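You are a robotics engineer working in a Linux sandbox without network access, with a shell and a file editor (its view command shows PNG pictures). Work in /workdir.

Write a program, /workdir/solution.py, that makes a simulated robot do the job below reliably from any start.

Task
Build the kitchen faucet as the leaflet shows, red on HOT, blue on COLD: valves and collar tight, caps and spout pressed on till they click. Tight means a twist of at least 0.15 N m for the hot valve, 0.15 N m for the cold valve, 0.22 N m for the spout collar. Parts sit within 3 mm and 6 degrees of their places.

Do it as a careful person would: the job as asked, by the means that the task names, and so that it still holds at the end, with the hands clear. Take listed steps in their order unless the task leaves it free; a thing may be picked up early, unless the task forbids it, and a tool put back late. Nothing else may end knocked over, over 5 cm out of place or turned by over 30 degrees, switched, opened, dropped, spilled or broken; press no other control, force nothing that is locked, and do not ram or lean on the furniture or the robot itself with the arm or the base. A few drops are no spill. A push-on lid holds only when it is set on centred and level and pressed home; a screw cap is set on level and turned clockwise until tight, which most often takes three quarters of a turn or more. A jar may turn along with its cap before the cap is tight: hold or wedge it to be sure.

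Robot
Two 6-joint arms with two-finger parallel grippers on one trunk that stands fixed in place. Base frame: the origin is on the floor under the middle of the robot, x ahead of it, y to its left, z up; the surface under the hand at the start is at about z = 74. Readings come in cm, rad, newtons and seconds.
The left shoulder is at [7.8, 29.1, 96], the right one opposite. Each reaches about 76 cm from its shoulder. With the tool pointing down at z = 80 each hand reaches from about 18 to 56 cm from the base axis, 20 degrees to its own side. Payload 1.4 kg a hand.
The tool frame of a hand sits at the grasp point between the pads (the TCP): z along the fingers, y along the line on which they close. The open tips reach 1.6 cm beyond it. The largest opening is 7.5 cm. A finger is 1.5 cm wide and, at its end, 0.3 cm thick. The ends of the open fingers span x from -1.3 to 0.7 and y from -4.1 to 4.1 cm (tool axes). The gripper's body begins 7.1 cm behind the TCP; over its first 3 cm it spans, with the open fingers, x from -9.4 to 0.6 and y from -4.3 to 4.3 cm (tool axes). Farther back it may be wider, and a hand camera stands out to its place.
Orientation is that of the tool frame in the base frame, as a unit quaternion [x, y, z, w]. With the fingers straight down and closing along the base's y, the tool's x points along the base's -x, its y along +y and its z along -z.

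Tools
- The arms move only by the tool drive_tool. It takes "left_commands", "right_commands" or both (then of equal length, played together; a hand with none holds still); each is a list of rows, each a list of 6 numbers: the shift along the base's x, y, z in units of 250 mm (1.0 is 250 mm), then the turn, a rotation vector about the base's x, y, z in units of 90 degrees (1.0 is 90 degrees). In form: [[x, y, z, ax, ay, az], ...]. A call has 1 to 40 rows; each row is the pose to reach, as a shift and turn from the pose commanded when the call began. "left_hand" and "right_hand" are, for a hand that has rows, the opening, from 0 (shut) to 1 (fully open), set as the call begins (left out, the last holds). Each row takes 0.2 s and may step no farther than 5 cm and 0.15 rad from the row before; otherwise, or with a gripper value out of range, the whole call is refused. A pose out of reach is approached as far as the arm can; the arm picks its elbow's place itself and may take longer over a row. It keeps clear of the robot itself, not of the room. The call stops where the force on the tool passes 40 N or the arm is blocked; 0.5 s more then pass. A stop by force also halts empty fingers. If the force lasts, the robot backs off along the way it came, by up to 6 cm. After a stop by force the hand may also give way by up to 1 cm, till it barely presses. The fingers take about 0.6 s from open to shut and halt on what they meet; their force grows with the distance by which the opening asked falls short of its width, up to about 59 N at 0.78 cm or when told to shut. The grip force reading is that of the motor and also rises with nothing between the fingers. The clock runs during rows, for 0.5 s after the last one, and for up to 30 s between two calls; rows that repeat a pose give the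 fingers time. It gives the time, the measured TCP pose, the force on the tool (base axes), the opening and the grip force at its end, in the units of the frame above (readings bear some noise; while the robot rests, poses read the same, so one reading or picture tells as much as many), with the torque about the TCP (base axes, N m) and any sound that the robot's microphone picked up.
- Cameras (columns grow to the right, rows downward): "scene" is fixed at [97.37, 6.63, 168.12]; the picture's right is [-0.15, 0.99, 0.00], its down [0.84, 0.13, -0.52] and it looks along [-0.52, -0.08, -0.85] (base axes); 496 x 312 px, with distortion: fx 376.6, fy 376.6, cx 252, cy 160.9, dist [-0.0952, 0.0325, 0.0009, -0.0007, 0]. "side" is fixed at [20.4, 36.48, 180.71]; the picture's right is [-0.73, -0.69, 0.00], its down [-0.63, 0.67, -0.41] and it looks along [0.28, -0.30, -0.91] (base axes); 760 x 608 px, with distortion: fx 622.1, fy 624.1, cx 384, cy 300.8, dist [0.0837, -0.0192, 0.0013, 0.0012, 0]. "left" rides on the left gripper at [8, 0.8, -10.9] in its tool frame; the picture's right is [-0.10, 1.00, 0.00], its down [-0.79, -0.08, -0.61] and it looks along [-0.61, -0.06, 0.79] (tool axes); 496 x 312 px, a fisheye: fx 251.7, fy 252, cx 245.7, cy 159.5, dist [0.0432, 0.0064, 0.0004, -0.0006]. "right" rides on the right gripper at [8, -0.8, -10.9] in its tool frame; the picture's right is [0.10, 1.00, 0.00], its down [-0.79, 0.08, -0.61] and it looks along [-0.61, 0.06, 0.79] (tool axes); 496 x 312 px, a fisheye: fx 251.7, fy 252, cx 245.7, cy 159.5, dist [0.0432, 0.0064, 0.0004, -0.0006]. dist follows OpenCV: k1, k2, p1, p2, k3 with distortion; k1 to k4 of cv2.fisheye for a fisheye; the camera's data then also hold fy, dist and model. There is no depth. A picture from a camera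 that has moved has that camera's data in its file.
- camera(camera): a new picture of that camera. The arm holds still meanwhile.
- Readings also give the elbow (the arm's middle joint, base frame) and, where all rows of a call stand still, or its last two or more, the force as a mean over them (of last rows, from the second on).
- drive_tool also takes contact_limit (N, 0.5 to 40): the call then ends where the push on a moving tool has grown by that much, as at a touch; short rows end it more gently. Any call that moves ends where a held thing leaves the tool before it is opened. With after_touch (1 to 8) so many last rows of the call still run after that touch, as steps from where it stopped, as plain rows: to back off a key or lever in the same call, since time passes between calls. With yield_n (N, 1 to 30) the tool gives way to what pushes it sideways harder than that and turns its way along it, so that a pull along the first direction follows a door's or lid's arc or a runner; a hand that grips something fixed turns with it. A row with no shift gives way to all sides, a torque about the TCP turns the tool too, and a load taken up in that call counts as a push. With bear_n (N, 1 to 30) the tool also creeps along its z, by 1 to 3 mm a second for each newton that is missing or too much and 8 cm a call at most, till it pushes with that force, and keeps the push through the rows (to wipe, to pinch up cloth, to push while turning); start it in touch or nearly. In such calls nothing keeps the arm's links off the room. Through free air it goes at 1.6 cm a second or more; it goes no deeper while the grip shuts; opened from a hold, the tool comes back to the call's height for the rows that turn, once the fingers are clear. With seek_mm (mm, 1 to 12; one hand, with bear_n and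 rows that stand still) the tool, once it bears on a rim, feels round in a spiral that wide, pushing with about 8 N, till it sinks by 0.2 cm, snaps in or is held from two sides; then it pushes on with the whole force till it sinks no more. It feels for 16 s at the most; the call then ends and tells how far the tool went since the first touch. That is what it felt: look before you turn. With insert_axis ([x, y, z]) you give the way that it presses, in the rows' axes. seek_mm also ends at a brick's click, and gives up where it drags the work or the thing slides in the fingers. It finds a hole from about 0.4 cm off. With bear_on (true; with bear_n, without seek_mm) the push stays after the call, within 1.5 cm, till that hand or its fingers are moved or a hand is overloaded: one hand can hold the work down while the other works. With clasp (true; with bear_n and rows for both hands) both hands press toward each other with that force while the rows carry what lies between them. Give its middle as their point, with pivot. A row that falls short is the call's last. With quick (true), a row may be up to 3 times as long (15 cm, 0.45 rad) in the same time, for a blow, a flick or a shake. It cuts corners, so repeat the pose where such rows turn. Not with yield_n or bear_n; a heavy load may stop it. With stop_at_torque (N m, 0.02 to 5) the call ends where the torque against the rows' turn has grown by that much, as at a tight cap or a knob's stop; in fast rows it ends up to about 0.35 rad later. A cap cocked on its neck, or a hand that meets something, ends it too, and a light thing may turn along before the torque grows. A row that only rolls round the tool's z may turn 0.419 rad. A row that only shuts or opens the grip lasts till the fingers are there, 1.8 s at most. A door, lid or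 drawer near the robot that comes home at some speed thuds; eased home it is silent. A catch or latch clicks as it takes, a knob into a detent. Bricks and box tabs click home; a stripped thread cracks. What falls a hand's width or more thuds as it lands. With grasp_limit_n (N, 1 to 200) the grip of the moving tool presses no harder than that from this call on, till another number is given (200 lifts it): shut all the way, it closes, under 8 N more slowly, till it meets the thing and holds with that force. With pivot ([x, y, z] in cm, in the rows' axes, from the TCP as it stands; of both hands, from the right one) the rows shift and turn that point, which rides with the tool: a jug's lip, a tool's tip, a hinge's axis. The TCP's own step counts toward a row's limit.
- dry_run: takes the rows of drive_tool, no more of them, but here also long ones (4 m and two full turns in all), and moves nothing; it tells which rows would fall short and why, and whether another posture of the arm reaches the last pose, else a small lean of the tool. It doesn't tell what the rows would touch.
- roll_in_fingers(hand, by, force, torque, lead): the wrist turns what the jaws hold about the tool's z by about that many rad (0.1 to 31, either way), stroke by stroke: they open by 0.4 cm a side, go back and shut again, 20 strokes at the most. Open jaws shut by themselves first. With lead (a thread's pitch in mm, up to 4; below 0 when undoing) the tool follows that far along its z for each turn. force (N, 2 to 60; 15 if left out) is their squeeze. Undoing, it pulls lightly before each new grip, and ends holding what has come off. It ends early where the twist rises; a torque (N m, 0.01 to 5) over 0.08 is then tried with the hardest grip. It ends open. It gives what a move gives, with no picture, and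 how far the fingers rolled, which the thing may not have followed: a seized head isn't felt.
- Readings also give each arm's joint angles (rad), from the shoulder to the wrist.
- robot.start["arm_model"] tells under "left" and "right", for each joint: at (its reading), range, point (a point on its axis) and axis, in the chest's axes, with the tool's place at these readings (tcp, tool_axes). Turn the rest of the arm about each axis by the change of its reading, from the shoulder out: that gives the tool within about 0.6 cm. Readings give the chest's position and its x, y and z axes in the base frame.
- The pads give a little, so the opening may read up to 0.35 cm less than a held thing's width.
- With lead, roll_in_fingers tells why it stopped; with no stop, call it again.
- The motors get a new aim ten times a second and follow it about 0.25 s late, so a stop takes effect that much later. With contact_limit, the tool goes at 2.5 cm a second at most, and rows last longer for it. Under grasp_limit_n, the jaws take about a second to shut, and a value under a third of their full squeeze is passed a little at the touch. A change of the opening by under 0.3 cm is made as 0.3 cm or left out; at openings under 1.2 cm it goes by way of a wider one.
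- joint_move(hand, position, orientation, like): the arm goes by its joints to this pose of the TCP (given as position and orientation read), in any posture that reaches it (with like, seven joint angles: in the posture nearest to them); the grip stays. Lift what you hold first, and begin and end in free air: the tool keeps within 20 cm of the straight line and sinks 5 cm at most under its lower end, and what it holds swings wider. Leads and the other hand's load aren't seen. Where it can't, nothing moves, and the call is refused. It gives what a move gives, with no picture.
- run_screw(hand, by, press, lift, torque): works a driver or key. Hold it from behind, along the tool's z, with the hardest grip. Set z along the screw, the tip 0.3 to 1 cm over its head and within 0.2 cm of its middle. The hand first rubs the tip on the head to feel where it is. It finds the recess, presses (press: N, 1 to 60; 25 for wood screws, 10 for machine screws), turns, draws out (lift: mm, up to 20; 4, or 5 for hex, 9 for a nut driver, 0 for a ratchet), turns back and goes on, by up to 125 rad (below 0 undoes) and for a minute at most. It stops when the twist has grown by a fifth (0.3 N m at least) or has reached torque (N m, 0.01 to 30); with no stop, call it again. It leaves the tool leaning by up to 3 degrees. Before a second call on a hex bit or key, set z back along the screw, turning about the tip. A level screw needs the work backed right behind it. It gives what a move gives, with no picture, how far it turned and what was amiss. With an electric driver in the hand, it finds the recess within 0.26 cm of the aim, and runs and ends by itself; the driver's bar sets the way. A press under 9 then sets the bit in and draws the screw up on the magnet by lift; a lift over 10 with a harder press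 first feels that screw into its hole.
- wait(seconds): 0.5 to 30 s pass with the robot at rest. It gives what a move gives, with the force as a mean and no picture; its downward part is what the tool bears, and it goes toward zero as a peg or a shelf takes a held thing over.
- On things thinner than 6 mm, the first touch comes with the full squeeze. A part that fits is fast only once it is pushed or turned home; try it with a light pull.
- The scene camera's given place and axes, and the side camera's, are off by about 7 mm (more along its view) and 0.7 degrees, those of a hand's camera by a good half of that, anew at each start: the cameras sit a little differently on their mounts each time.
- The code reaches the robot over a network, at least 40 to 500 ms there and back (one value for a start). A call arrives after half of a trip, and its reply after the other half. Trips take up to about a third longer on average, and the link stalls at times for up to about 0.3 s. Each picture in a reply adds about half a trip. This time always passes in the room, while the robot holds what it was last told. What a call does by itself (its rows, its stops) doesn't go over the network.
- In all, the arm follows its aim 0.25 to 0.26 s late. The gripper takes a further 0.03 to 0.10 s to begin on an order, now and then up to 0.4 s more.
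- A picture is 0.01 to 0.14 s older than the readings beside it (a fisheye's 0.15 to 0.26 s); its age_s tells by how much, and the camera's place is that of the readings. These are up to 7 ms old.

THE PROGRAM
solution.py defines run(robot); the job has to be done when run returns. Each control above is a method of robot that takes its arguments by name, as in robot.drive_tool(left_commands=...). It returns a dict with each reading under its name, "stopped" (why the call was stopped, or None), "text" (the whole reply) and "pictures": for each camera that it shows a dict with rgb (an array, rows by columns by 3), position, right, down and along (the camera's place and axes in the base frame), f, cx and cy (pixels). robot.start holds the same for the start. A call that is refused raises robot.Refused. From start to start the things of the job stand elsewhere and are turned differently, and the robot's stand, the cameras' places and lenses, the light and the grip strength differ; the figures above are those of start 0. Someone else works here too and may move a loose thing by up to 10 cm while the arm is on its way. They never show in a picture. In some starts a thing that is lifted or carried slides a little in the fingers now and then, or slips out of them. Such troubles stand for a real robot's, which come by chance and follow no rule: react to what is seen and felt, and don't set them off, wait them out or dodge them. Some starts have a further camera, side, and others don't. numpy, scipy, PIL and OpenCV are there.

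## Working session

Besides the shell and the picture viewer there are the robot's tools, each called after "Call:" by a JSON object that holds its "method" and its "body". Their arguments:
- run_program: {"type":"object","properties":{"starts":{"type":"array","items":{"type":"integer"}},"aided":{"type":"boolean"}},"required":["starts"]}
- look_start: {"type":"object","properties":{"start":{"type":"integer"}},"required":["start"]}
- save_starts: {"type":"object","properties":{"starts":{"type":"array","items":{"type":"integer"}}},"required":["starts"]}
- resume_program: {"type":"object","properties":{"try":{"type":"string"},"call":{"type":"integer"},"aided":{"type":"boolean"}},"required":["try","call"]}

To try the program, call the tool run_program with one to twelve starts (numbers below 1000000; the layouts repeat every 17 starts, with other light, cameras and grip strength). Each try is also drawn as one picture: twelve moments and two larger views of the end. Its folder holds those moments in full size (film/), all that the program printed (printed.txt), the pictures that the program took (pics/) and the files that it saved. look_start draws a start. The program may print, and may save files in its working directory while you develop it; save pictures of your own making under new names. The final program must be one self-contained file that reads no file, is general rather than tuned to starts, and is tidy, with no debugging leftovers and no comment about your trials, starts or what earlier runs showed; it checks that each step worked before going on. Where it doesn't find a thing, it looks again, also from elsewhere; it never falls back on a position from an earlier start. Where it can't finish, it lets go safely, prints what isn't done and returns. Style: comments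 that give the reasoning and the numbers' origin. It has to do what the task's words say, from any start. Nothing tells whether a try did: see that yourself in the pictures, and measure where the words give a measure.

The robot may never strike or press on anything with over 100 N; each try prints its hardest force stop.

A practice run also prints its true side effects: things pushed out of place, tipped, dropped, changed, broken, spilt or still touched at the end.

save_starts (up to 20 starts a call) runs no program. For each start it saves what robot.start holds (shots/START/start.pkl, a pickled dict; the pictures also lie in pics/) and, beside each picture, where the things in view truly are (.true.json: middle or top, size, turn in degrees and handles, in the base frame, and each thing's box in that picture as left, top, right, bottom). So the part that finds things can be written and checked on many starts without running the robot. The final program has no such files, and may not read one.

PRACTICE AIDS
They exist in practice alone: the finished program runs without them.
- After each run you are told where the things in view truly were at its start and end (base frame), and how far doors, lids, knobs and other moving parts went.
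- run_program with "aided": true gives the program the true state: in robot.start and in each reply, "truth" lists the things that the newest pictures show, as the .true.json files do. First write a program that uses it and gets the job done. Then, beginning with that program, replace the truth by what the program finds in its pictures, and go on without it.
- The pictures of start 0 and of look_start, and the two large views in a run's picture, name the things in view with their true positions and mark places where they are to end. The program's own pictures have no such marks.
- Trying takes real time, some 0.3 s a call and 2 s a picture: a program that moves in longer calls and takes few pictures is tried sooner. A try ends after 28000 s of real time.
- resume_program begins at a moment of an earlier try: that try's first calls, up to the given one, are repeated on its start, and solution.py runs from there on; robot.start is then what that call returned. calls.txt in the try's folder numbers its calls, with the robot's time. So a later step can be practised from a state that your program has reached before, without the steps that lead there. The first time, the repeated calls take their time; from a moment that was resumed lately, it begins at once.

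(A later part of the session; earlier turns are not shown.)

View /workdir/runs/039_start130/film.png

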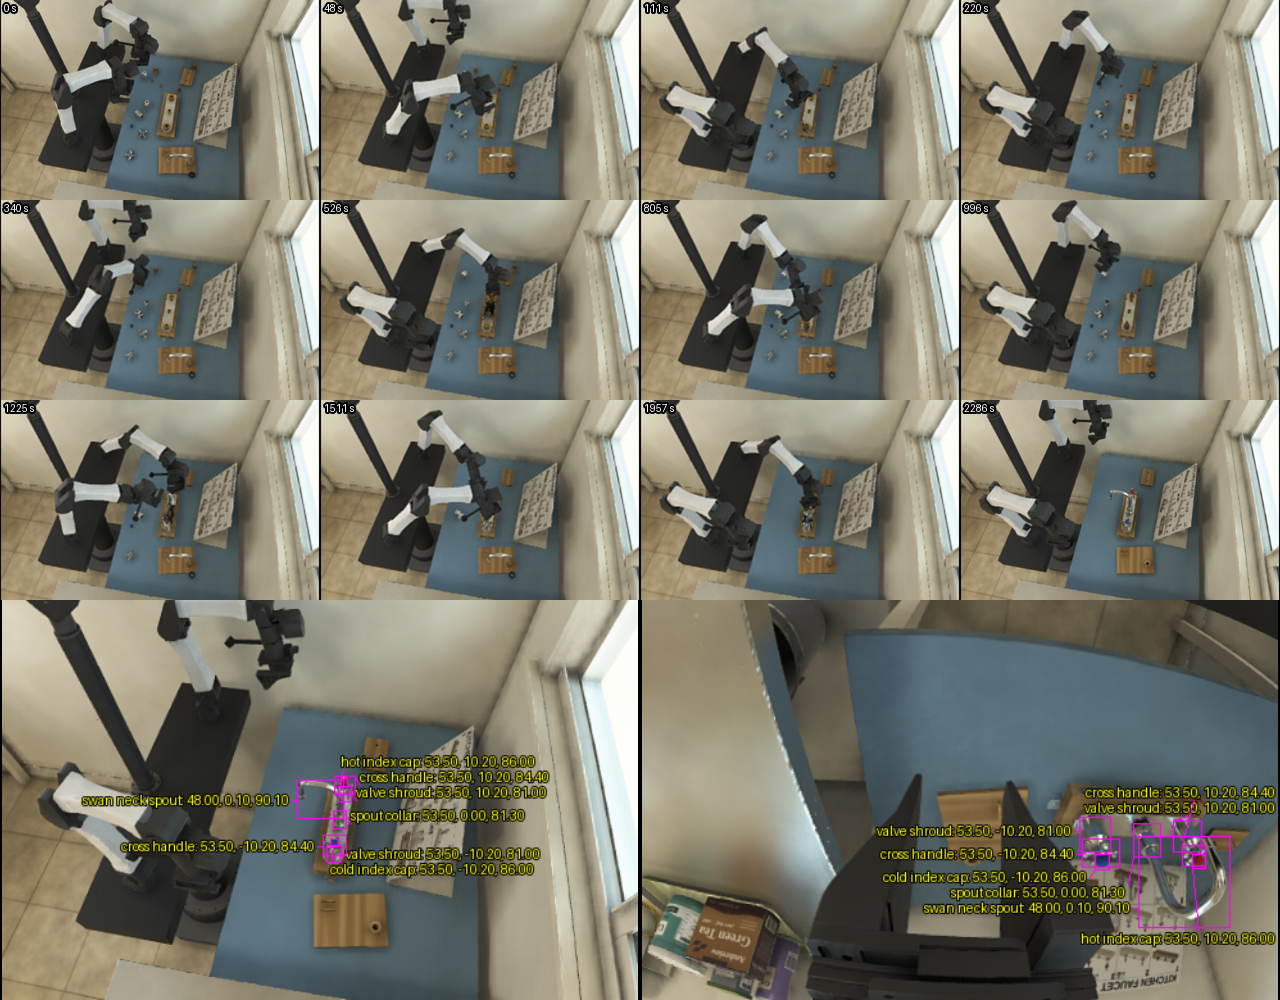

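```bash
cd /workdir && cat src/80_fit_in.py
```

```text
# ------------------------------------------------------------------ the leaflet's steps

class Step:
    """One step of the leaflet. The heights are those of the part's foot: where it first can meet
    what it goes onto, below which it is surely on, where it is let go, and where it ends. side
    is 1 for HOT, -1 for COLD. A part that clicks takes a push (N); one that screws, a twist (N m)."""

    def __init__(self, kind, side, entry, inside, release, seated, push=0.0, twist=0.0):
        self.kind, self.side, self.push, self.twist = kind, side, push, twist
        self.entry, self.inside, self.release, self.seated = entry, inside, release, seated
        self.rests_at = release if twist else seated      # once it is let go
        self.name = {1: "hot ", 0: "", -1: "cold "}[side] + kind.name.split()[-1]
        # The handles have to stand square and the spout to face the front; the others may have any turn.
        self.period = kind.period if kind in (HANDLE, SPOUT) else 0.0


STEPS = (
    # The fingers can't open inside of the seat, so the washer falls its last 6 mm.
    [Step(WASHER, side, SEAT_TOP, 79.85, 79.4, 78.8) for side in (1, -1)]
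    # A valve goes over the washer's stem, and its thread then draws it in by 5 mm.
    + [Step(kind, side, 81.6, 80.6, 80.0, 79.5, twist=0.15) for kind, side in ((HOT_VALVE, 1), (COLD_VALVE, -1))]
    + [Step(SHROUD, side, 81.9, 79.8, DECK_TOP, DECK_TOP) for side in (1, -1)]
    + [Step(HANDLE, side, 86.2, 84.9, 83.6, 83.6) for side in (1, -1)]
    + [Step(kind, side, 86.2, 85.75, 85.25, 85.25, push=16) for kind, side in ((HOT_CAP, 1), (COLD_CAP, -1))]
    # The finger in the seal doesn't pass over the post, so the seal is let go at its top.
    + [Step(SEAL, 0, POST_TOP + 0.2, 81.0, 80.8, DECK_TOP), Step(COLLAR, 0, POST_TOP, 79.9, 79.4, 78.9, twist=0.22),
       Step(SPOUT, 0, 83.7, 82.4, 81.5, 81.5, push=27)])


def next_try(misses):
    """Where to try a part next, off the measured middle of its place: the likeliest spot that no miss rules out."""
    spots = np.array([(x, y, 0) for x in np.arange(-10, 11) for y in np.arange(-10, 11)]) * 0.05
    odds = np.exp(-0.5 * (spots ** 2).sum(1) / 0.17 ** 2)
    for miss in misses:
        odds *= 1 - 0.9 * np.exp(-0.5 * ((spots - miss) ** 2).sum(1) / 0.1 ** 2)
    return spots[odds.argmax()]


class Fitter(Hands):
    """Puts held parts into their places, and screws them tight."""

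    def goal(self, step, height):
        return self.scene.front() @ shift(0, step.side * SEAT_Y, height)

    def approach_height(self, step):
        """From this height of its foot on, a part is well clear of what stands in its place.
        A valve or the collar may have slid down in the fingers by 2.5 cm on the way, and still be held."""
        tops = [solid.pose[2, 3] + solid.half[2] for solid in solids_of(self.scene.built)
                if over([solid], place_of(self.goal(step, 0))[None])[0]]
        return max(tops + [step.entry]) + (3.6 if step.twist else 2.3)

    def over_goal(self, arm, step, height):
        """The tool pose that has the held part in line with its place, its foot at this height."""
        return turned_like(self.goal(step, height), arm.holding().pose, step.period) @ arm.grip.offer @ inverse(arm.held.pose)

    def sideways(self, arm, step):
        """How far the held part's foot is off the axis of its place."""
        return (place_of(arm.holding().pose @ inverse(arm.grip.offer)) - place_of(self.goal(step, 0))) * [1, 1, 0]

    # -------------------------------------------------------------- measuring at the faucet

    def anchored(self, picture, step, others, whole=None):
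        """The picture with its place taken from the faucet in it, which is surer than the arm's readings."""
        fit = Fit(whole or self.scene.whole(), picture, shift(*place_of(self.goal(step, step.entry))), spread_of(0.25, 0.01), others)
        if fit.support > 0.3 and fit.count > 40:
            picture.put(self.scene.faucet.pose @ inverse(fit.pose) @ picture.pose, 0.03)
        return picture

    def post_watcher(self, arm, step, unlike=()):
        """Bring the other hand to where it sees the place of the arm's part from the side, if it can.

        A part swings about the line on which the fingers close, so it shows best along that."""
        watcher, put = self.other(arm), self.over_goal(arm, step, step.release)
        points = carry(self.goal(step, step.entry), [(x, y, z) for x in (-0.7, 0.7) for y in (-0.7, 0.7) for z in (0.1, 1.2)])
        azimuth = wrap(heading(put[:, 1]) - heading(points[0] - arm_base(watcher.side)), math.pi)
        hands = [arm.pose, put, raised(backed(put, HANDLING[step.kind].clear_way(inverse(arm.held.pose))), 0.6)]
        pose, cost = self.viewpoint_for(watcher, points, 1.0, 21.0, azimuth, unlike,
                                        hiding=[Fingers(arm.width, self.over_goal(arm, step, step.entry + 0.6))],
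                                        solids=[solid for hand in hands for solid in arm_solids(arm, hand)])
        if cost < 12:
            with contextlib.suppress(Setback):
                self.go(watcher, pose, opening=FULL_OPENING)

    def measure(self, arm, step, may_have_slid=False, twice=False):
        """See where the held part is: from its own hand and from the other, which may take two views."""
        pictures = [self.look(arm), self.look(self.other(arm))]
        if twice:
            self.post_watcher(arm, step, pictures[1:])
            pictures.append(self.look(self.other(arm)))
        held, fingers = arm.holding(), Fingers(arm.width, arm.pose)
        pictures = [self.anchored(picture, step, [held, fingers]) for picture in pictures]
        # The fingers fix it along their y; across that it may have slid or swung.
        pivot, others = arm.pose @ shift(*PAD), [self.scene.whole(), fingers]
        seen = held.located(pictures, spread_of((0.2, 0.15, 0.2), (0.012, 0.025, 0.02)), others, pivot)
        if may_have_slid:
            swing = 0.2 if step.kind.size > 1.4 else 0.04      # a cap is too small to show its lean
            for slide in [(0, 0, 0), (0, 0, 0.9), (0.8, 0, 0.4), (-0.8, 0, 0.4), (0, 0, -0.9)]:
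                slid = Thing(step.kind, arm.pose @ shift(*slide) @ arm.held.pose).located(
                    pictures, spread_of((0.5, 0.15, 0.5), (0.03, swing, 0.1)), others, pivot)
                seen = slid if slid.support > 1.12 * seen.support else seen
                if seen.support > 0.6 * step.kind.usual:
                    break
        if seen.support < 0.35 * step.kind.usual:
            raise Setback(f"the {step.kind.name} can't be made out in the hand")
        if step.kind is SPOUT:      # its own hand only sees the arc, which says little about the foot
            seen = Thing(SPIGOT, seen.pose).located(pictures[1:], spread_of(0.4, 0.02), others)
        arm.held = Thing(step.kind, inverse(arm.pose) @ seen.pose)
        return distance(place_of(seen.pose), place_of(held.pose)) + 3 * angle_between(seen.pose, turned_like(held.pose, seen.pose, step.period))

    # -------------------------------------------------------------- putting in

    def line_up(self, arm, step, twice):
        """Bring the held part to just over its place, measuring till that changes nothing much."""
        self.measure(arm, step, may_have_slid=True, twice=twice)
        for _ in range(3):
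            self.insist(arm.drive([self.over_goal(arm, step, height) for height in (arm.holding().pose[2, 3], step.entry + 0.6)], step=0.8))
            if self.measure(arm, step, twice=twice) < 0.25:
                break

    def insert(self, arm, step, put):
        """Lower the held part into its place, and press it home if it has to click."""
        self.go(arm, raised(put, self.approach_height(step) - step.release))
        self.post_watcher(arm, step)
        misses = []
        while len(misses) < 12:
            if len(misses) % 3 == 0:
                self.line_up(arm, step, twice=bool(misses) or step.kind is SPOUT)
            aim, clicks, entered = next_try(misses), self.rig.clicks, []
            arm.settle(shift(*aim) @ self.over_goal(arm, step, step.entry + 0.6))

            def steer():     # once it has entered, the part is guided by what it goes onto
                if arm.holding().pose[2, 3] < step.entry - 0.1:
                    return np.zeros(3)
                entered.append(self.sideways(arm, step))
                return aim - entered[-1]

            def clicked():
                return self.rig.clicks > clicks

            depth = arm.holding().pose[2, 3] - step.release + 0.7 * (step.kind is not WASHER)
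            if step.kind is WASHER:
                depth = min(depth, lowest_tip(arm.side, arm.width, arm.pose) - SEAT_TOP - 0.3)
            freely = self.sink(arm, depth, 4.0, steer, clicked)
            if step.push and not clicked() and arm.holding().pose[2, 3] < step.inside + 0.1 + 0.04 * len(misses):
                self.press(arm, step.push)
            beside = np.linalg.norm(self.sideways(arm, step)) > (0.25 if step.push else 0.8)      # the push has made it slide off
            if clicked() or arm.holding().pose[2, 3] < (step.entry - 0.2 if freely else step.inside) and not beside:
                return
            misses.append(entered[-1] if entered else aim)
            self.relax(arm)
            self.insist(arm.nudge((step.entry + 0.7 - arm.holding().pose[2, 3]) * UP, step=0.5))
        self.insist(arm.nudge((self.approach_height(step) - step.entry) * UP, step=1.0))
        raise Setback(f"the {step.name} doesn't go in")

    def slip_on(self, arm):
        """Draw the seal's pinched side out over the post's edge, till its free side bears on the post."""
        outward = unit(arm.pose[:3, 1] * [1, 1, 0]) * np.sign(arm.grip.place[1, 3])
        self.relax(arm)
        arm.settle(shift(*(0.55 * outward + 0.1 * UP)) @ arm.pose, 0.1)

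    def hangs_on_post(self, step, part):
        return step.kind is SEAL and part.shape is SEAL and distance(part.middle, place_of(self.goal(step, 79.6))) < 1.5

    def ease_down(self, step, seal):
        """Free a seal that hangs cocked on its post: one fingertip wipes its high side off the
        top, then both push it down, astride the post. Returns the arm that has done it."""
        high, opening = -unit(seal.pose[:3, 2] * [1, 1, 0]), 2.4
        azimuths, tilts = np.meshgrid(np.radians(np.arange(-180, 180, 10)), np.arange(0, 0.8, 0.08))
        tools = self.goal(step, POST_TOP + 0.25) @ pointing(azimuths.ravel(), tilts.ravel()) @ shift(-0.55, 0, -TIP)
        costs = np.array([strain(arm, raised(tools, 1.0), opening, self.solids(arm, other_parked=True))
                          + strain(arm, np.array([raised(tools, -1.5), raised(tools, 4.0)]), opening, []).sum(0)
                          + 3 * tilts.ravel() ** 2 - 6 * (tools[:, :3, 1] @ high) ** 2 for arm in self.arms])
        which, k = np.unravel_index(costs.argmin(), costs.shape)
        arm, astride = self.arms[which], tools[k]
        # The wiping finger starts over the ring's hole, which lies the farther out the steeper it hangs.
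        top = (carry(seal.pose, SEAL.middle) - place_of(self.goal(step, 0))) @ high + 1.385 * seal.pose[2, 2]
        start = astride @ shift(y=min(top - 2.7, -1.5) * np.sign(astride[:3, 1] @ high))
        self.park(self.other(arm))
        self.go(arm, raised(start, 3.0), opening=opening)
        self.approach(arm, start)
        if not self.approach(arm, astride):      # the ring gives no farther, so the finger steps over it
            self.insist(arm.drive([shift(*-0.2 * high) @ arm.pose, raised(arm.pose, 1.2), raised(astride, 1.2)], step=0.6))
            arm.settle(raised(astride, 0.9))
        self.sink(arm, arm.pose[2, 3] - astride[2, 3] + 1.8, 8.0, lambda: (place_of(astride) - place_of(arm.pose)) * [1, 1, 0])
        self.insist(arm.drive([arm.pose, raised(astride, 1.0), raised(astride, 4.0)], step=1.0))
        arm.hold_still(1, opening=FULL_OPENING)
        return arm

    def perches(self, step, pose):
        """Where a part may be that has been let go over its place, turned like pose, or in any way if that is None."""
        if step.kind is SEAL:      # it may hang on the post's edge, leaning any way, a little or steeply
            return [self.goal(step, 80.0) @ spin(Z, yaw) @ shift(out) @ spin(Y, lean) @ shift(*-SEAL.middle)
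                    for out, lean, count in ((0.1, 0.45, 6), (0.7, 0.95, 12)) for yaw in np.arange(count) * 2 * math.pi / count]
        if pose is not None:
            return [pose, raised(pose, step.entry - pose[2, 3])]
        in_line = [self.goal(step, height) @ spin(Z, yaw) for height in (step.release, step.entry) for yaw in step.kind.yaws(np.eye(4))[::2]]
        on_rim = [self.goal(step, step.entry) @ spin(Z, yaw) @ shift(0.9) for yaw in np.arange(6) * math.pi / 3]
        return in_line + on_rim * (step.kind is WASHER)

    def check(self, arm, step, pose=None):
        """Look at the place of this step, over which the arm has just let go of a part at this pose,
        if one is given. Returns the part as it is seen, and whether it sits in its place."""
        goal = Thing(step.kind, self.goal(step, step.rests_at))
        goal.pose = turned_like(goal.pose, goal.pose if pose is None else pose, step.period)
        in_place, guesses = Thing(WASHER_STEM if step.kind is WASHER else step.kind, goal.pose), self.perches(step, pose)
        for close in (False, True)[pose is None:]:
            if close:
                self.unseen = solids_of([goal] + [Thing(step.kind, guess) for guess in guesses])
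                pictures, others = self.try_looks(arm, [(goal.middle, 0.5, 17 + step.kind.size, {"azimuth": a}) for a in (-0.6, 0.6)]), []
                self.unseen = []
            else:
                pictures, others = [self.look(arm), self.look(self.other(arm))], [Fingers(arm.width, arm.pose)]
            pictures = [self.anchored(picture, step, others + [goal]) for picture in pictures]
            others = others + [self.scene.whole()]
            seated = in_place.located(pictures, spread_of(0.1, 0.03), others)
            astray = max((Thing(step.kind, guess).located(pictures, spread_of(0.4, 0.15), others) for guess in guesses),
                         key=lambda part: part.support)
            seen = astray if astray.support > 1.2 * seated.support else seated
            seen.rating = seen.support / step.kind.usual
            if pose is None:      # with no word from the hand, the pictures have to be the surer
                seen.rating *= 0.8 * true_to_colour(seen)
            # The task allows 3 mm and 6 degrees.
            askew = angle_between(seen.pose, turned_like(goal.pose, seen.pose, step.period))
            off = distance(place_of(seen.pose), place_of(goal.pose)) if step.kind is SPOUT else distance(seen.middle, goal.middle)
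            if seen.rating > 0.5 and off < 0.35 and askew < (0.09 if step.kind is HANDLE else 0.2):
                return seen, True
        return seen, False

    def square_up(self, step, spout):
        """Swivel the spout till its outlet faces the front within 1.3 degrees, which is 2.5 mm there."""
        goal, grip = self.goal(step, step.seated), on_arc(0.8, 0)
        planner = self.planner(spout)
        whole = planner.scene.whole()
        ways = [(cost + 2 * (tilt - 0.15) ** 2, arm, tool) for arm in self.arms
                for tilt, cost, tool in zip(TILTS, *planner.reaches(arm, grip, goal, np.abs(TILTS - 0.4) < 0.5))]
        cost, arm, tool = min(ways, key=lambda way: way[0])
        held, aim = inverse(goal) @ tool, 0.0
        for tried in range(5):
            # From above, the line of its arc shows against the faucet's edges.
            pictures = []
            for _ in range(2):
                pictures += self.try_looks(arm, [(carry(goal, (-4, 0, 6)), 0.1, 27.0, {"unlike": pictures})])
            seen = Thing(SPOUT, spout.pose).located([self.anchored(picture, step, [], whole) for picture in pictures],
                                                    spread_of(0.15, (0.01, 0.01, 0.05)), [whole], goal @ shift(z=15))
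            askew = heading((inverse(goal) @ seen.pose)[:, 0])
            spout.pose = goal @ spin(Z, askew)
            if abs(askew) < 0.022 or tried == 4 or cost > 10 or seen.support < 0.5 * SPOUT.usual:
                return
            aim -= 0.7 * askew * (tried > 0)      # what is left after a turn is the arm's own error
            self.go(arm, backed(spout.pose @ held, 5.0), opening=grip.opening)
            if self.approach(arm, spout.pose @ held):
                arm.hold_still(1, opening=0.0)
                arm.settle(goal @ spin(Z, aim) @ held)
            self.let_go(arm, grip.opening, 5.0)

    # -------------------------------------------------------------- screwing

    def strokes(self, centre, opening):
        """The arm, the tool's tilt, and the first azimuth and the sweep of the longest stroke that is clear."""
        best = (-np.inf,)
        azimuths, tilts = np.radians(np.arange(-180, 181, 10)), np.arange(0.1, 0.95, 0.08)
        for arm in self.arms:
            tools = centre @ pointing(azimuths[None], tilts[:, None] + 0 * azimuths) @ shift(*-PAD)
            costs = (strain(arm, tools, opening, self.solids(arm, other_parked=True))
                     + strain(arm, raised(tools, -0.4), opening, []) + strain(arm, raised(tools, 7), opening, []))
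            for (k, tilt), sixths in itertools.product(enumerate(tilts), (1, 2, 3)):
                worst = np.lib.stride_tricks.sliding_window_view(costs[k], 6 * sixths + 1).max(1)
                worth = 0.6 * sixths - worst.min() - 3 * (tilt - 0.26) ** 2
                if worth > best[0]:
                    best = worth, arm, tilt, azimuths[worst.argmin() + 6 * sixths], sixths * math.pi / 3
        if best[0] < -10:
            raise Setback("there is no room for the hand to turn")
        return best[1:]

    def screw(self, step, part):
        """Turn the part clockwise, stroke by stroke, till it takes well over the twist that is asked."""
        height, width = (81.8, 2.9) if step.kind is not COLLAR else (82.4, 3.3)
        centre, opening = self.goal(step, height), width + 1.5
        arm, tilt, first, sweep = self.strokes(centre, opening)

        def tools(start, end, press=0.0):
            azimuths = np.linspace(start, end, 2 + int(abs(end - start) / 0.11))[1:]
            return raised(centre, -press) @ pointing(azimuths, tilt) @ shift(*-PAD)

        def azimuth():
            return first + wrap(heading((inverse(centre) @ arm.pose)[:, 1]) - math.pi / 2 - first + sweep / 2) - sweep / 2

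        self.park(self.other(arm))
        start = tools(first, first)[-1]
        self.go(arm, raised(start, 7.0), opening=opening)
        turned, idle, tight = 0.0, [], False
        there = self.approach(arm, start)
        while there and not tight and turned < 5 * 2 * math.pi:        # three turns are usual
            arm.hold_still(1, opening=0.0)
            there = width - 0.7 < arm.width < width + 0.4
            for _ in range(12 * there):
                # The thread only takes under a light push, which the soft joints give for 3.5 mm.
                if arm.drive(tools(azimuth(), first - sweep, 0.35), stop_at_torque=0.35):
                    idle.append(arm.reading("ft_torque")[2])
                    break
                tight = self.holds_twist(arm, centre, np.median(idle or [0.1]) + step.twist + 0.2)
                if tight or azimuth() < first - sweep + 0.05:
                    break
            turned += first - azimuth()
            part.pose = self.goal(step, step.seated if tight else step.release) @ spin(Z, azimuth() + math.pi / 2)
            self.relax(arm)
            arm.hold_still(1, opening=opening)
            if there and not tight:
                self.insist(arm.drive(tools(azimuth(), first), turn=0.14))
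                arm.settle(start, 0.12)
        self.insist(arm.nudge(7.0 * UP))
        if not tight:
            raise Setback(f"the {step.name} doesn't get tight")

    def holds_twist(self, arm, centre, twist):
        """Turn on by small steps; tells whether the twist then rises to this and stays."""
        twists = []
        for _ in range(8):
            self.insist(arm.drive(centre @ spin(Z, -0.04) @ inverse(centre) @ arm.to_true(arm.aim), rest=3))
            twists.append(arm.reading("ft_torque")[2])
            if len(twists) > 1 and min(twists[-2:]) > twist:
                return True
            if len(twists) > 2 and twists[-1] < twists[-3] + 0.1 and twists[-1] < twist:
                break
        return False
```

```bash
cd /workdir && for r in 030 031 032 033 034 035 036 037 039; do for d in runs/${r}_start*; do [ -f $d/printed.txt ] && echo "$d: $(grep -c Setback $d/printed.txt) | $(grep -E 'Giving up|Not done|built\.' $d/printed.txt | tr '\n' ' ' | cut -c1-150)"; done; done 2>/dev/null | grep -v "| The faucet is built. $" | head -60; echo; cat runs/03[5679]_start*/printed.txt | grep Setback | sed 's/in row [0-9]* (.* hand)//' | cut -c1-80 | sort | uniq -c | sort -rn
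```

```text
runs/030_start51: 1 | Giving up: dev: too many searches Not done: collar, spout 
runs/030_start52: 7 | Giving up: it went wrong too often Not done: seal, collar, spout 
runs/030_start53: 8 | Giving up: it went wrong too often Not done: spout 
runs/030_start55: 1 | Giving up: dev: too many searches Not done: spout 
runs/030_start57: 2 | Giving up: dev: too many searches Not done: spout 
runs/030_start59: 1 | Giving up: dev: too many searches Not done: spout 
runs/031_start63: 7 | Giving up: it went wrong too often Not done: hot valve, cold valve, hot shroud, cold shroud, hot handle, cold handle, hot cap 
runs/032_start76: 10 | Giving up: it went wrong too often Not done: hot handle, cold handle, hot cap, cold cap, seal, collar, spout 
runs/032_start77: 6 | Giving up: no shroud was found Not done: cold shroud, hot handle, cold handle, hot cap, cold cap, seal, collar, spout 
runs/032_start81: 4 | Giving up: no hot valve was found Not done: hot valve, cold valve, hot shroud, cold shroud, hot handle, cold handle, hot cap 
runs/032_start82: 2 | Giving up: no hot valve was found Not done: hot valve, cold valve, hot shroud, cold shroud, hot handle, cold handle, hot cap 
runs/032_start83: 12 | Giving up: it went wrong too often Not done: cold shroud, hot handle, cold handle, hot cap, cold cap, seal, collar, spout 
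runs/032_start84: 6 | Giving up: no collar was found Not done: collar, spout 
runs/032_start85: 15 | Giving up: it went wrong too often Not done: hot handle, cold handle, hot cap, cold cap, seal, collar, spout 
runs/033_start76: 0 | 
runs/034_start63: 0 | 
runs/034_start64: 0 | 
runs/034_start65: 0 | 
runs/034_start66: 0 | 
runs/034_start67: 0 | 
runs/034_start68: 0 | 
runs/034_start69: 0 | 
runs/034_start70: 0 | 
runs/034_start71: 0 | 
runs/034_start72: 0 | 
runs/034_start73: 0 | 
runs/034_start74: 0 | 
runs/036_start100: 12 | Giving up: it went wrong too often Not done: seal, collar, spout 
runs/036_start102: 4 | Giving up: no cold cap was found Not done: cold cap, seal, collar, spout 
runs/036_start107: 5 | Giving up: no shroud was found Not done: cold shroud, hot handle, cold handle, hot cap, cold cap, seal, collar, spout 
runs/036_start99: 6 | Giving up: no hot cap was found Not done: hot cap, cold cap, seal, collar, spout 
runs/037_start115: 7 | Giving up: it went wrong too often Not done: cold valve, hot shroud, cold shroud, hot handle, cold handle, hot cap, cold cap, seal, collar, spout 
runs/037_start121: 2 | Giving up: no hot valve was found Not done: hot valve, cold valve, hot shroud, cold shroud, hot handle, cold handle, hot cap, cold cap, seal, collar, 

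     11 Setback: stopped : the held thing left the tool; the commanded pose is now the m
      8 Setback: stopped : the held thing left the tool; the commanded pose i
      8 Setback: dev drop hot valve
      8 Setback: dev drop cold valve
      7 Setback: dev drop cold cap
      6 Setback: the cold valve doesn't sit well
      6 Setback: dev drop hot shroud
      6 Setback: dev drop hot handle
      6 Setback: dev drop cold shroud
      5 Setback: the washer isn't where it was
      5 Setback: stopped : the held thing left the tool; the commanded pose is
      5 Setback: dev drop hot cap
      5 Setback: dev drop cold washer
      5 Setback: dev drop cold handle
      4 Setback: the fingers met something on their way to the handle
      4 Setback: the fingers met something on their way to the cold valve
      4 Setback: dev drop seal
      4 Setback: dev drop hot washer
      4 Setback: dev drop collar
      3 Setback: the seal isn't where it was
      3 Setback: the seal is out of reach
      3 Setback: the handle doesn't show where it should
      3 Setback: the fingers didn't catch the seal
      3 Setback: the collar is out of reach
      2 Setback: the washer doesn't show where it should
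      2 Setback: the hot valve is out of reach
      2 Setback: the hot valve doesn't get tight
      2 Setback: the cold valve isn't where it was
      2 Setback: the cold valve doesn't show where it should
      2 Setback: the cold shroud doesn't go in
      1 Setback: the shroud is out of reach
      1 Setback: the shroud doesn't show where it should
      1 Setback: the seal doesn't show where it should
      1 Setback: the hot washer doesn't sit well
      1 Setback: the hot washer doesn't go in
      1 Setback: the hot valve doesn't show where it should
      1 Setback: the handle isn't where it was
      1 Setback: the collar isn't where it was
      1 Setback: the cold handle doesn't sit well
      1 Setback: the cold cap doesn't sit well
```

```bash
cd /workdir && cat src/70_crew.py && cat dev/g6.py && cat dev/g7.py
```

```text
# ------------------------------------------------------------------ moving and looking

def parked(arm):
    """A pose high at the arm's own side, out of the other arm's way."""
    return shift(25.0, 33.0 * arm.side, 103.0) @ pointing(0, 0.15)


class Crew:
    """Both arms in the room: it moves them clear of everything known, and looks with their cameras."""

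    def __init__(self, robot):
        self.rig = Rig(robot)
        self.arms = [Arm(self.rig, name) for name in SIDES]
        self.scene = None
        self.unseen = []         # room to stay out of until it has been looked at
        self.daring = 0.0        # how much tighter than usual a way may be, once wider ones have failed

    def other(self, arm):
        return self.arms[arm is self.arms[0]]

    def nearest_arm(self, place):
        return min(self.arms, key=lambda arm: distance(arm_base(arm.side), place))

    def things(self):
        """Everything that stands on the table or beside it."""
        if self.scene is None:
            return self.unseen + TRUNK
        return self.unseen + TRUNK + self.scene.fixtures() + solids_of(self.scene.loose + self.scene.built)

    def solids(self, arm, other_parked=False):
        other = self.other(arm)
        table = block(np.eye(4), 200, 200, 0, TABLE)
        held = [] if other.held is None else solids_of([other.holding()])
        return self.things() + [table] + held + arm_solids(other, parked(other) if other_parked else other.pose)

    def insist(self, arrived):
        if not arrived:
            raise Setback(self.rig.readings["stopped"] or "a pose was out of reach")

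    def go(self, arm, goal, opening=None):
        """Move to the goal by a clear way. If the fingers are to change, they travel with the narrower opening."""
        if opening is not None and opening < arm.opening:
            arm.hold_still(1, opening=opening)
        load = None
        if arm.held is not None:
            points = carry(arm.held.pose, arm.held.shape.points[::3])
            load = np.c_[points, np.full(len(points), 0.3)]
        poses, lack = route(arm, arm.pose, goal, self.solids(arm), load, load is not None and self.scene.hazard)
        if lack > 2.0 + self.daring:
            raise Setback("no clear way was found")
        if not arm.drive(poses, step=3.6 if load is None and lack < 1.0 else 1.8, turn=0.14, rest=1):
            reason = self.rig.readings["stopped"]
            arm.nudge(2.0 * UP, step=1.0)      # off whatever it has met
            raise Setback(reason or "a pose was out of reach")
        self.insist(arm.catch_up(goal))
        if opening is not None and opening > arm.opening + 0.1:
            arm.hold_still(1, opening=opening)

    def park(self, arm):
        if distance(place_of(arm.pose), place_of(parked(arm))) > 5:
            try:
                self.go(arm, parked(arm))
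            except Setback:      # the other arm may have to make way first
                self.go(self.other(arm), parked(self.other(arm)))
                self.go(arm, parked(arm))

    def look(self, arm):
        self.rig.call("wait", seconds=0.5)      # a picture is a quarter of a second old, and the arm lags as much
        return Picture(arm, self.rig.call("camera", camera=arm.name)["pictures"][arm.name])

    def viewpoint_for(self, arm, points, slant, away, azimuth=0.0, unlike=(), hiding=(), solids=()):
        """The best tool pose to see these points from, and what speaks against it.

        slant, away and azimuth (counted from the arm's own direction to them) are wishes;
        the view should differ from those of the pictures in unlike."""
        target = np.mean(points, axis=0)
        turns, slants, aways = (v.ravel() for v in np.meshgrid(
            np.arange(-2.0, 2.01, 0.2), np.arange(0, 1.35, 0.11), away * np.array([0.85, 1, 1.25, 1.55])))
        tools = viewpoint(arm, target, heading(target - arm_base(arm.side)) + turns, slants, aways[:, None])
        eyes = place_of(tools @ arm.mount)
        costs = (slants - slant) ** 2 + 0.25 * (turns - azimuth) ** 2 + 4 * np.log(aways / away) ** 2
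        for picture in unlike:
            costs += 2 * np.exp(-((unit(eyes - target) - unit(place_of(picture.pose) - target)) ** 2).sum(1) / 0.6 ** 2)
        costs += strain(arm, tools, arm.opening if arm.held else FULL_OPENING, self.solids(arm) + list(solids), 3.0)
        hiding = list(hiding) + ([] if self.scene is None else self.scene.hiding())
        best = np.argsort(costs)[:150]
        costs[best] += [5 * hidden(eye, points, hiding).mean() for eye in eyes[best]]
        k = best[np.argmin(costs[best])]
        return tools[k], costs[k]

    def look_at(self, arm, points, slant, away, **wishes):
        """A picture of these points, or None if the arm finds no place to take it from."""
        tool, cost = self.viewpoint_for(arm, np.reshape(points, (-1, 3)), slant, away, **wishes)
        if cost > 12:
            return None
        self.go(arm, tool, None if arm.held else FULL_OPENING)
        return self.look(arm)

    def try_looks(self, arm, views):
        """Pictures for a list of look_at's arguments, leaving out those that can't be had."""
        self.park(self.other(arm))
        pictures = []
        for points, slant, away, wishes in views:
            try:
                pictures.append(self.look_at(arm, points, slant, away, **wishes))
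            except Setback:
                continue
        return [picture for picture in pictures if picture is not None]

    # -------------------------------------------------------------- the first survey

    def survey(self):
        """Find the faucet, calibrate the arms on it, and find the fixtures and the parts."""
        # Until they are found, the spout (18 cm tall) and the wall at the left may be anywhere.
        self.unseen = [block(shift(60.0), 42, 60, 0, 91), block(shift(y=66.0), 100, 20, 0, 200), block(shift(88.0), 20, 60, 0, 102)]
        pictures = []
        for away, slant in ((33, 0.0), (38, 0.4), (33, 0.8)):
            for arm in self.arms:
                places = [(24, 32), (42, 34), (60, 34), (62, 6), (44, 6), (25, 4)]
                mine = self.try_looks(arm, [((x, y * arm.side, TABLE), slant, away, {}) for x, y in places])
                find_fingertips(arm, mine)
                pictures += mine
            spotted = spot_faucet(pictures)
            fits = [fit for fit in (Thing(FAUCET, pose).fit(picture, 0.7, 0.05) for picture, pose in spotted) if fit.support > 0.45]
            if len({fit.picture.arm for fit in fits}) == len(self.arms):
                break
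        else:
            raise Setback("the faucet wasn't found")
        self.scene = Scene(spotted[0][1])
        self.scene.faucet.fits = fits
        calibrate(self.scene.faucet)
        self.refine(pictures, (0.5,))

        # Views from all round make each joint's error show. The small parts are under 7 cm tall.
        self.unseen = [block(self.scene.faucet.pose, 40, 50, 0, 81)] + (
            self.unseen[:1] if self.scene.spout_board is None else [block(self.scene.spout_board, 11, 9, 0, 93)])
        views = [(0, -1.2, 0.5, 27), (6, -0.6, 0.2, 24), (-6, 0, 0.8, 26), (8, 0, 0.3, 20),
                 (6, 0.6, 0.7, 22), (0, 1.2, 0.3, 26), (3, 0.9, 0.1, 22), (0, -0.3, 0.5, 21)]
        for arm in self.arms[::-1]:
            pictures += self.try_looks(arm, [(carry(self.scene.faucet.pose, (0, y * arm.side, 79)), slant, away,
                                              {"azimuth": azimuth * arm.side}) for y, azimuth, slant, away in views])
        self.refine(pictures, (0.4, 0.25, 0.15))
        self.scene.find_hot_side(pictures)
        self.scene.find_parts(pictures, self.scene.table_span())
        for part in [part for part in self.scene.loose if part.rating < 0.75]:      # the true one may be in the way elsewhere
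            with contextlib.suppress(Setback):
                self.inspect(part, self.nearest_arm(part.middle))
        self.unseen = []
        if self.scene.missing():
            self.search(pictures)

    def refine(self, pictures, leeways):
        """Calibrate on the faucet anew, with each of these leeways (cm) for its fits, and find the fixtures."""
        faucet = self.scene.faucet
        for leeway in leeways:
            for picture in pictures:
                picture.reckon()
            fits = [faucet.fit(picture, leeway, leeway / 18) for picture in pictures]
            faucet.fits = [fit for fit in fits if fit.support > 0.45 and fit.count > 80]
            calibrate(faucet)
        for picture in pictures:
            picture.reckon()
        self.scene.find_fixtures(pictures)

    # -------------------------------------------------------------- looking for parts

    def scan(self, places, pictures, away):
        """Add pictures until each of the places shows well in about two, or is found to be hidden."""
        def worth(picture):
            eye = place_of(picture.pose)
            seen = sample(picture.free, picture.project(places)) * self.scene.trust(eye, places)
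            return seen * np.minimum((away / np.linalg.norm(places - eye, axis=1)) ** 3, 1)

        need = 1.5 - sum(worth(picture) for picture in pictures) + np.zeros(len(places))
        near = np.exp(-((places[:, None] - places) ** 2).sum(-1) / 10 ** 2)
        for arm in sorted(self.arms, key=lambda arm: arm.pose[2, 3]):
            mine = places[:, 1] * arm.side >= 0
            while (need[mine] > 0.3).any():
                k = np.argmax(near @ np.maximum(need, 0) * (need > 0.3) * mine)
                earlier = [picture for picture in pictures if worth(picture)[k] > 0.3]
                for picture in self.try_looks(arm, [(places[k], 0.3, 0.85 * away, {"unlike": earlier})]):
                    pictures.append(picture)
                    need -= worth(picture)
                need -= 0.8 * near[k] ** 3

    @contextlib.contextmanager
    def wary(self):
        """Meanwhile keep clear of the missing parts. One may stand anywhere on the table or the
        faucet, a lost one also where it was or 10 cm from there."""
        scene = self.scene
        self.unseen = [block(scene.faucet.pose, 40, 50, 0, 81), block(scene.faucet.pose, 5, 15, 0, 84)] + [
            drum(shift(*part.middle[:2]), part.shape.size + 10, 0, carry(part.pose, part.shape.body)[:, 2].max())
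            for part in scene.lost]
        if SPOUT in scene.missing() and scene.spout_board is not None:
            self.unseen.append(block(scene.spout_board, 11, 9, 0, 93))
        try:
            yield
        finally:
            self.unseen = []

    def search(self, pictures, near=None, reach=14.0, away=30.0):
        """Look over the table, or only within reach of a place, for the parts that are missing."""
        scene = self.scene
        places = carry(scene.faucet.pose, [(x, y, TABLE) for x in np.arange(-25, 24, 4.0) for y in np.arange(-46, 47, 4.0)])
        places[:, 2] = scene.ground(places) + 0.8
        wanted = ~over(placed(scene.leaflet, UNDER_LEAFLET), places)
        span = scene.table_span()
        if near is not None:
            wanted &= np.linalg.norm(places[:, :2] - near[:2], axis=1) < reach
            span = near[:2] - reach - 4, near[:2] + reach + 4
        with self.wary():
            self.scan(places[wanted], pictures, away)
        scene.find_boards(pictures, 0.65)      # they may have been moved, by hand or by a falling part
        scene.find_parts(pictures, span, 0.55 if near is None else 0.72)      # a poor find nearby mustn't end the search

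    def search_faucet(self):
        """Look at the faucet from all round, for missing parts that have fallen onto it."""
        scene, pictures = self.scene, []
        with self.wary():
            for arm, (azimuth, slant) in itertools.product(self.arms, ((-0.9, 0.7), (0.0, 0.1), (0.9, 0.6))):
                points = carry(scene.faucet.pose, [(0, y * arm.side, SEAT_TOP) for y in (-6, 4, 14)])
                pictures += self.try_looks(arm, [(points, slant, 24.0, {"azimuth": azimuth * arm.side, "unlike": pictures})])
        span = carry(scene.faucet.pose, [(-12, -22, 0), (12, 22, 0)])[:, :2]
        scene.find_parts(pictures, span, 0.66, scene.strays(pictures, scene.missing()))

    def inspect(self, part, arm):
        """The loose part as close pictures of this arm show it, and those pictures."""
        kind, pictures, scene = part.shape, [], self.scene
        points = carry(part.pose, kind.points[::len(kind.points) // 8])
        scene.loose.remove(part)
        others = list(scene.loose)
        scene.loose.append(part)
        for azimuth in (-0.5, 0.5, 0.0):
            wishes = {"azimuth": azimuth * arm.side, "unlike": pictures}
            pictures += self.try_looks(arm, [(points, 1.0 if kind is SPOUT else 0.45, 17 + 1.3 * kind.size, wishes)])
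            if len(pictures) > 1:
                span = part.middle[:2] - kind.size - 4, part.middle[:2] + kind.size + 4
                found = [scene.examined(guess, pictures) for guess in [Thing(kind, part.pose)] + scene.guesses(pictures, [kind], span, 2)]
                seen = max(found, key=lambda seen: seen.rating * (not any(overlap(seen, other) for other in others + scene.built)))
                if seen.rating > 0.65:
                    scene.loose[-1] = seen
                    return seen, pictures
        scene.doubt(part)
        raise Setback(f"the {kind.name} isn't where it was")

# seal, collar, spout; on odd starts the spout is let go on its way, to practise the recovery
STEPS[:]=STEPS[10:]
FRESH[0]=True
DROPPED=[START%2==0]; _go=Job.go
def go(s,arm,goal,**k):
    if arm.held is not None and arm.held.shape is SPOUT and not DROPPED[0]:
        DROPPED[0]=True
        pts=carry(arm.held.pose,HANDLING[SPOUT].points[::3]); poses,lack=route(arm,arm.pose,goal,s.solids(arm),np.c_[pts,np.full(len(pts),.3)],s.scene.hazard)
        arm.drive(poses[:max(1,int(len(poses)*(0.1+0.1*(START%6))))],step=1.8,turn=.14); arm.hold_still(4,opening=7.5); arm.slipped=True
        log('dev drop at',arm.holding().middle); raise Setback('dev drop')
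    return _go(s,arm,goal,**k)
Job.go=go
run=guarded(run)

# the whole job; about half of the parts are let go on their way, to practise the recovery
FRESH[0]=True; MAXWHOLE[0]=6
RNG=np.random.default_rng(START); DROP={s:RNG.random()<0.55 and s.kind is not SPOUT for s in STEPS}; _go=Job.go
def go(s,arm,goal,*a,**k):
    if arm.held is not None and s.current is not None and arm.held.shape is s.current.kind and DROP[s.current] and CTX[0]!='lay_aside':
        DROP[s.current]=False
        pts=carry(arm.held.pose,arm.held.shape.points[::3]); poses,lack=route(arm,arm.pose,goal,s.solids(arm),np.c_[pts,np.full(len(pts),.3)],s.scene.hazard)
        n=max(1,min(len(poses)-1,int(len(poses)*RNG.uniform(0.1,0.95))))
        arm.drive(poses[:n],step=1.8,turn=.14); arm.hold_still(3,opening=min(arm.width+2.5,7.5)); arm.slipped=True
        log('dev drop at',arm.holding().middle); raise Setback('dev drop '+s.current.name)
    return _go(s,arm,goal,*a,**k)
Job.go=go
run=guarded(run)
```

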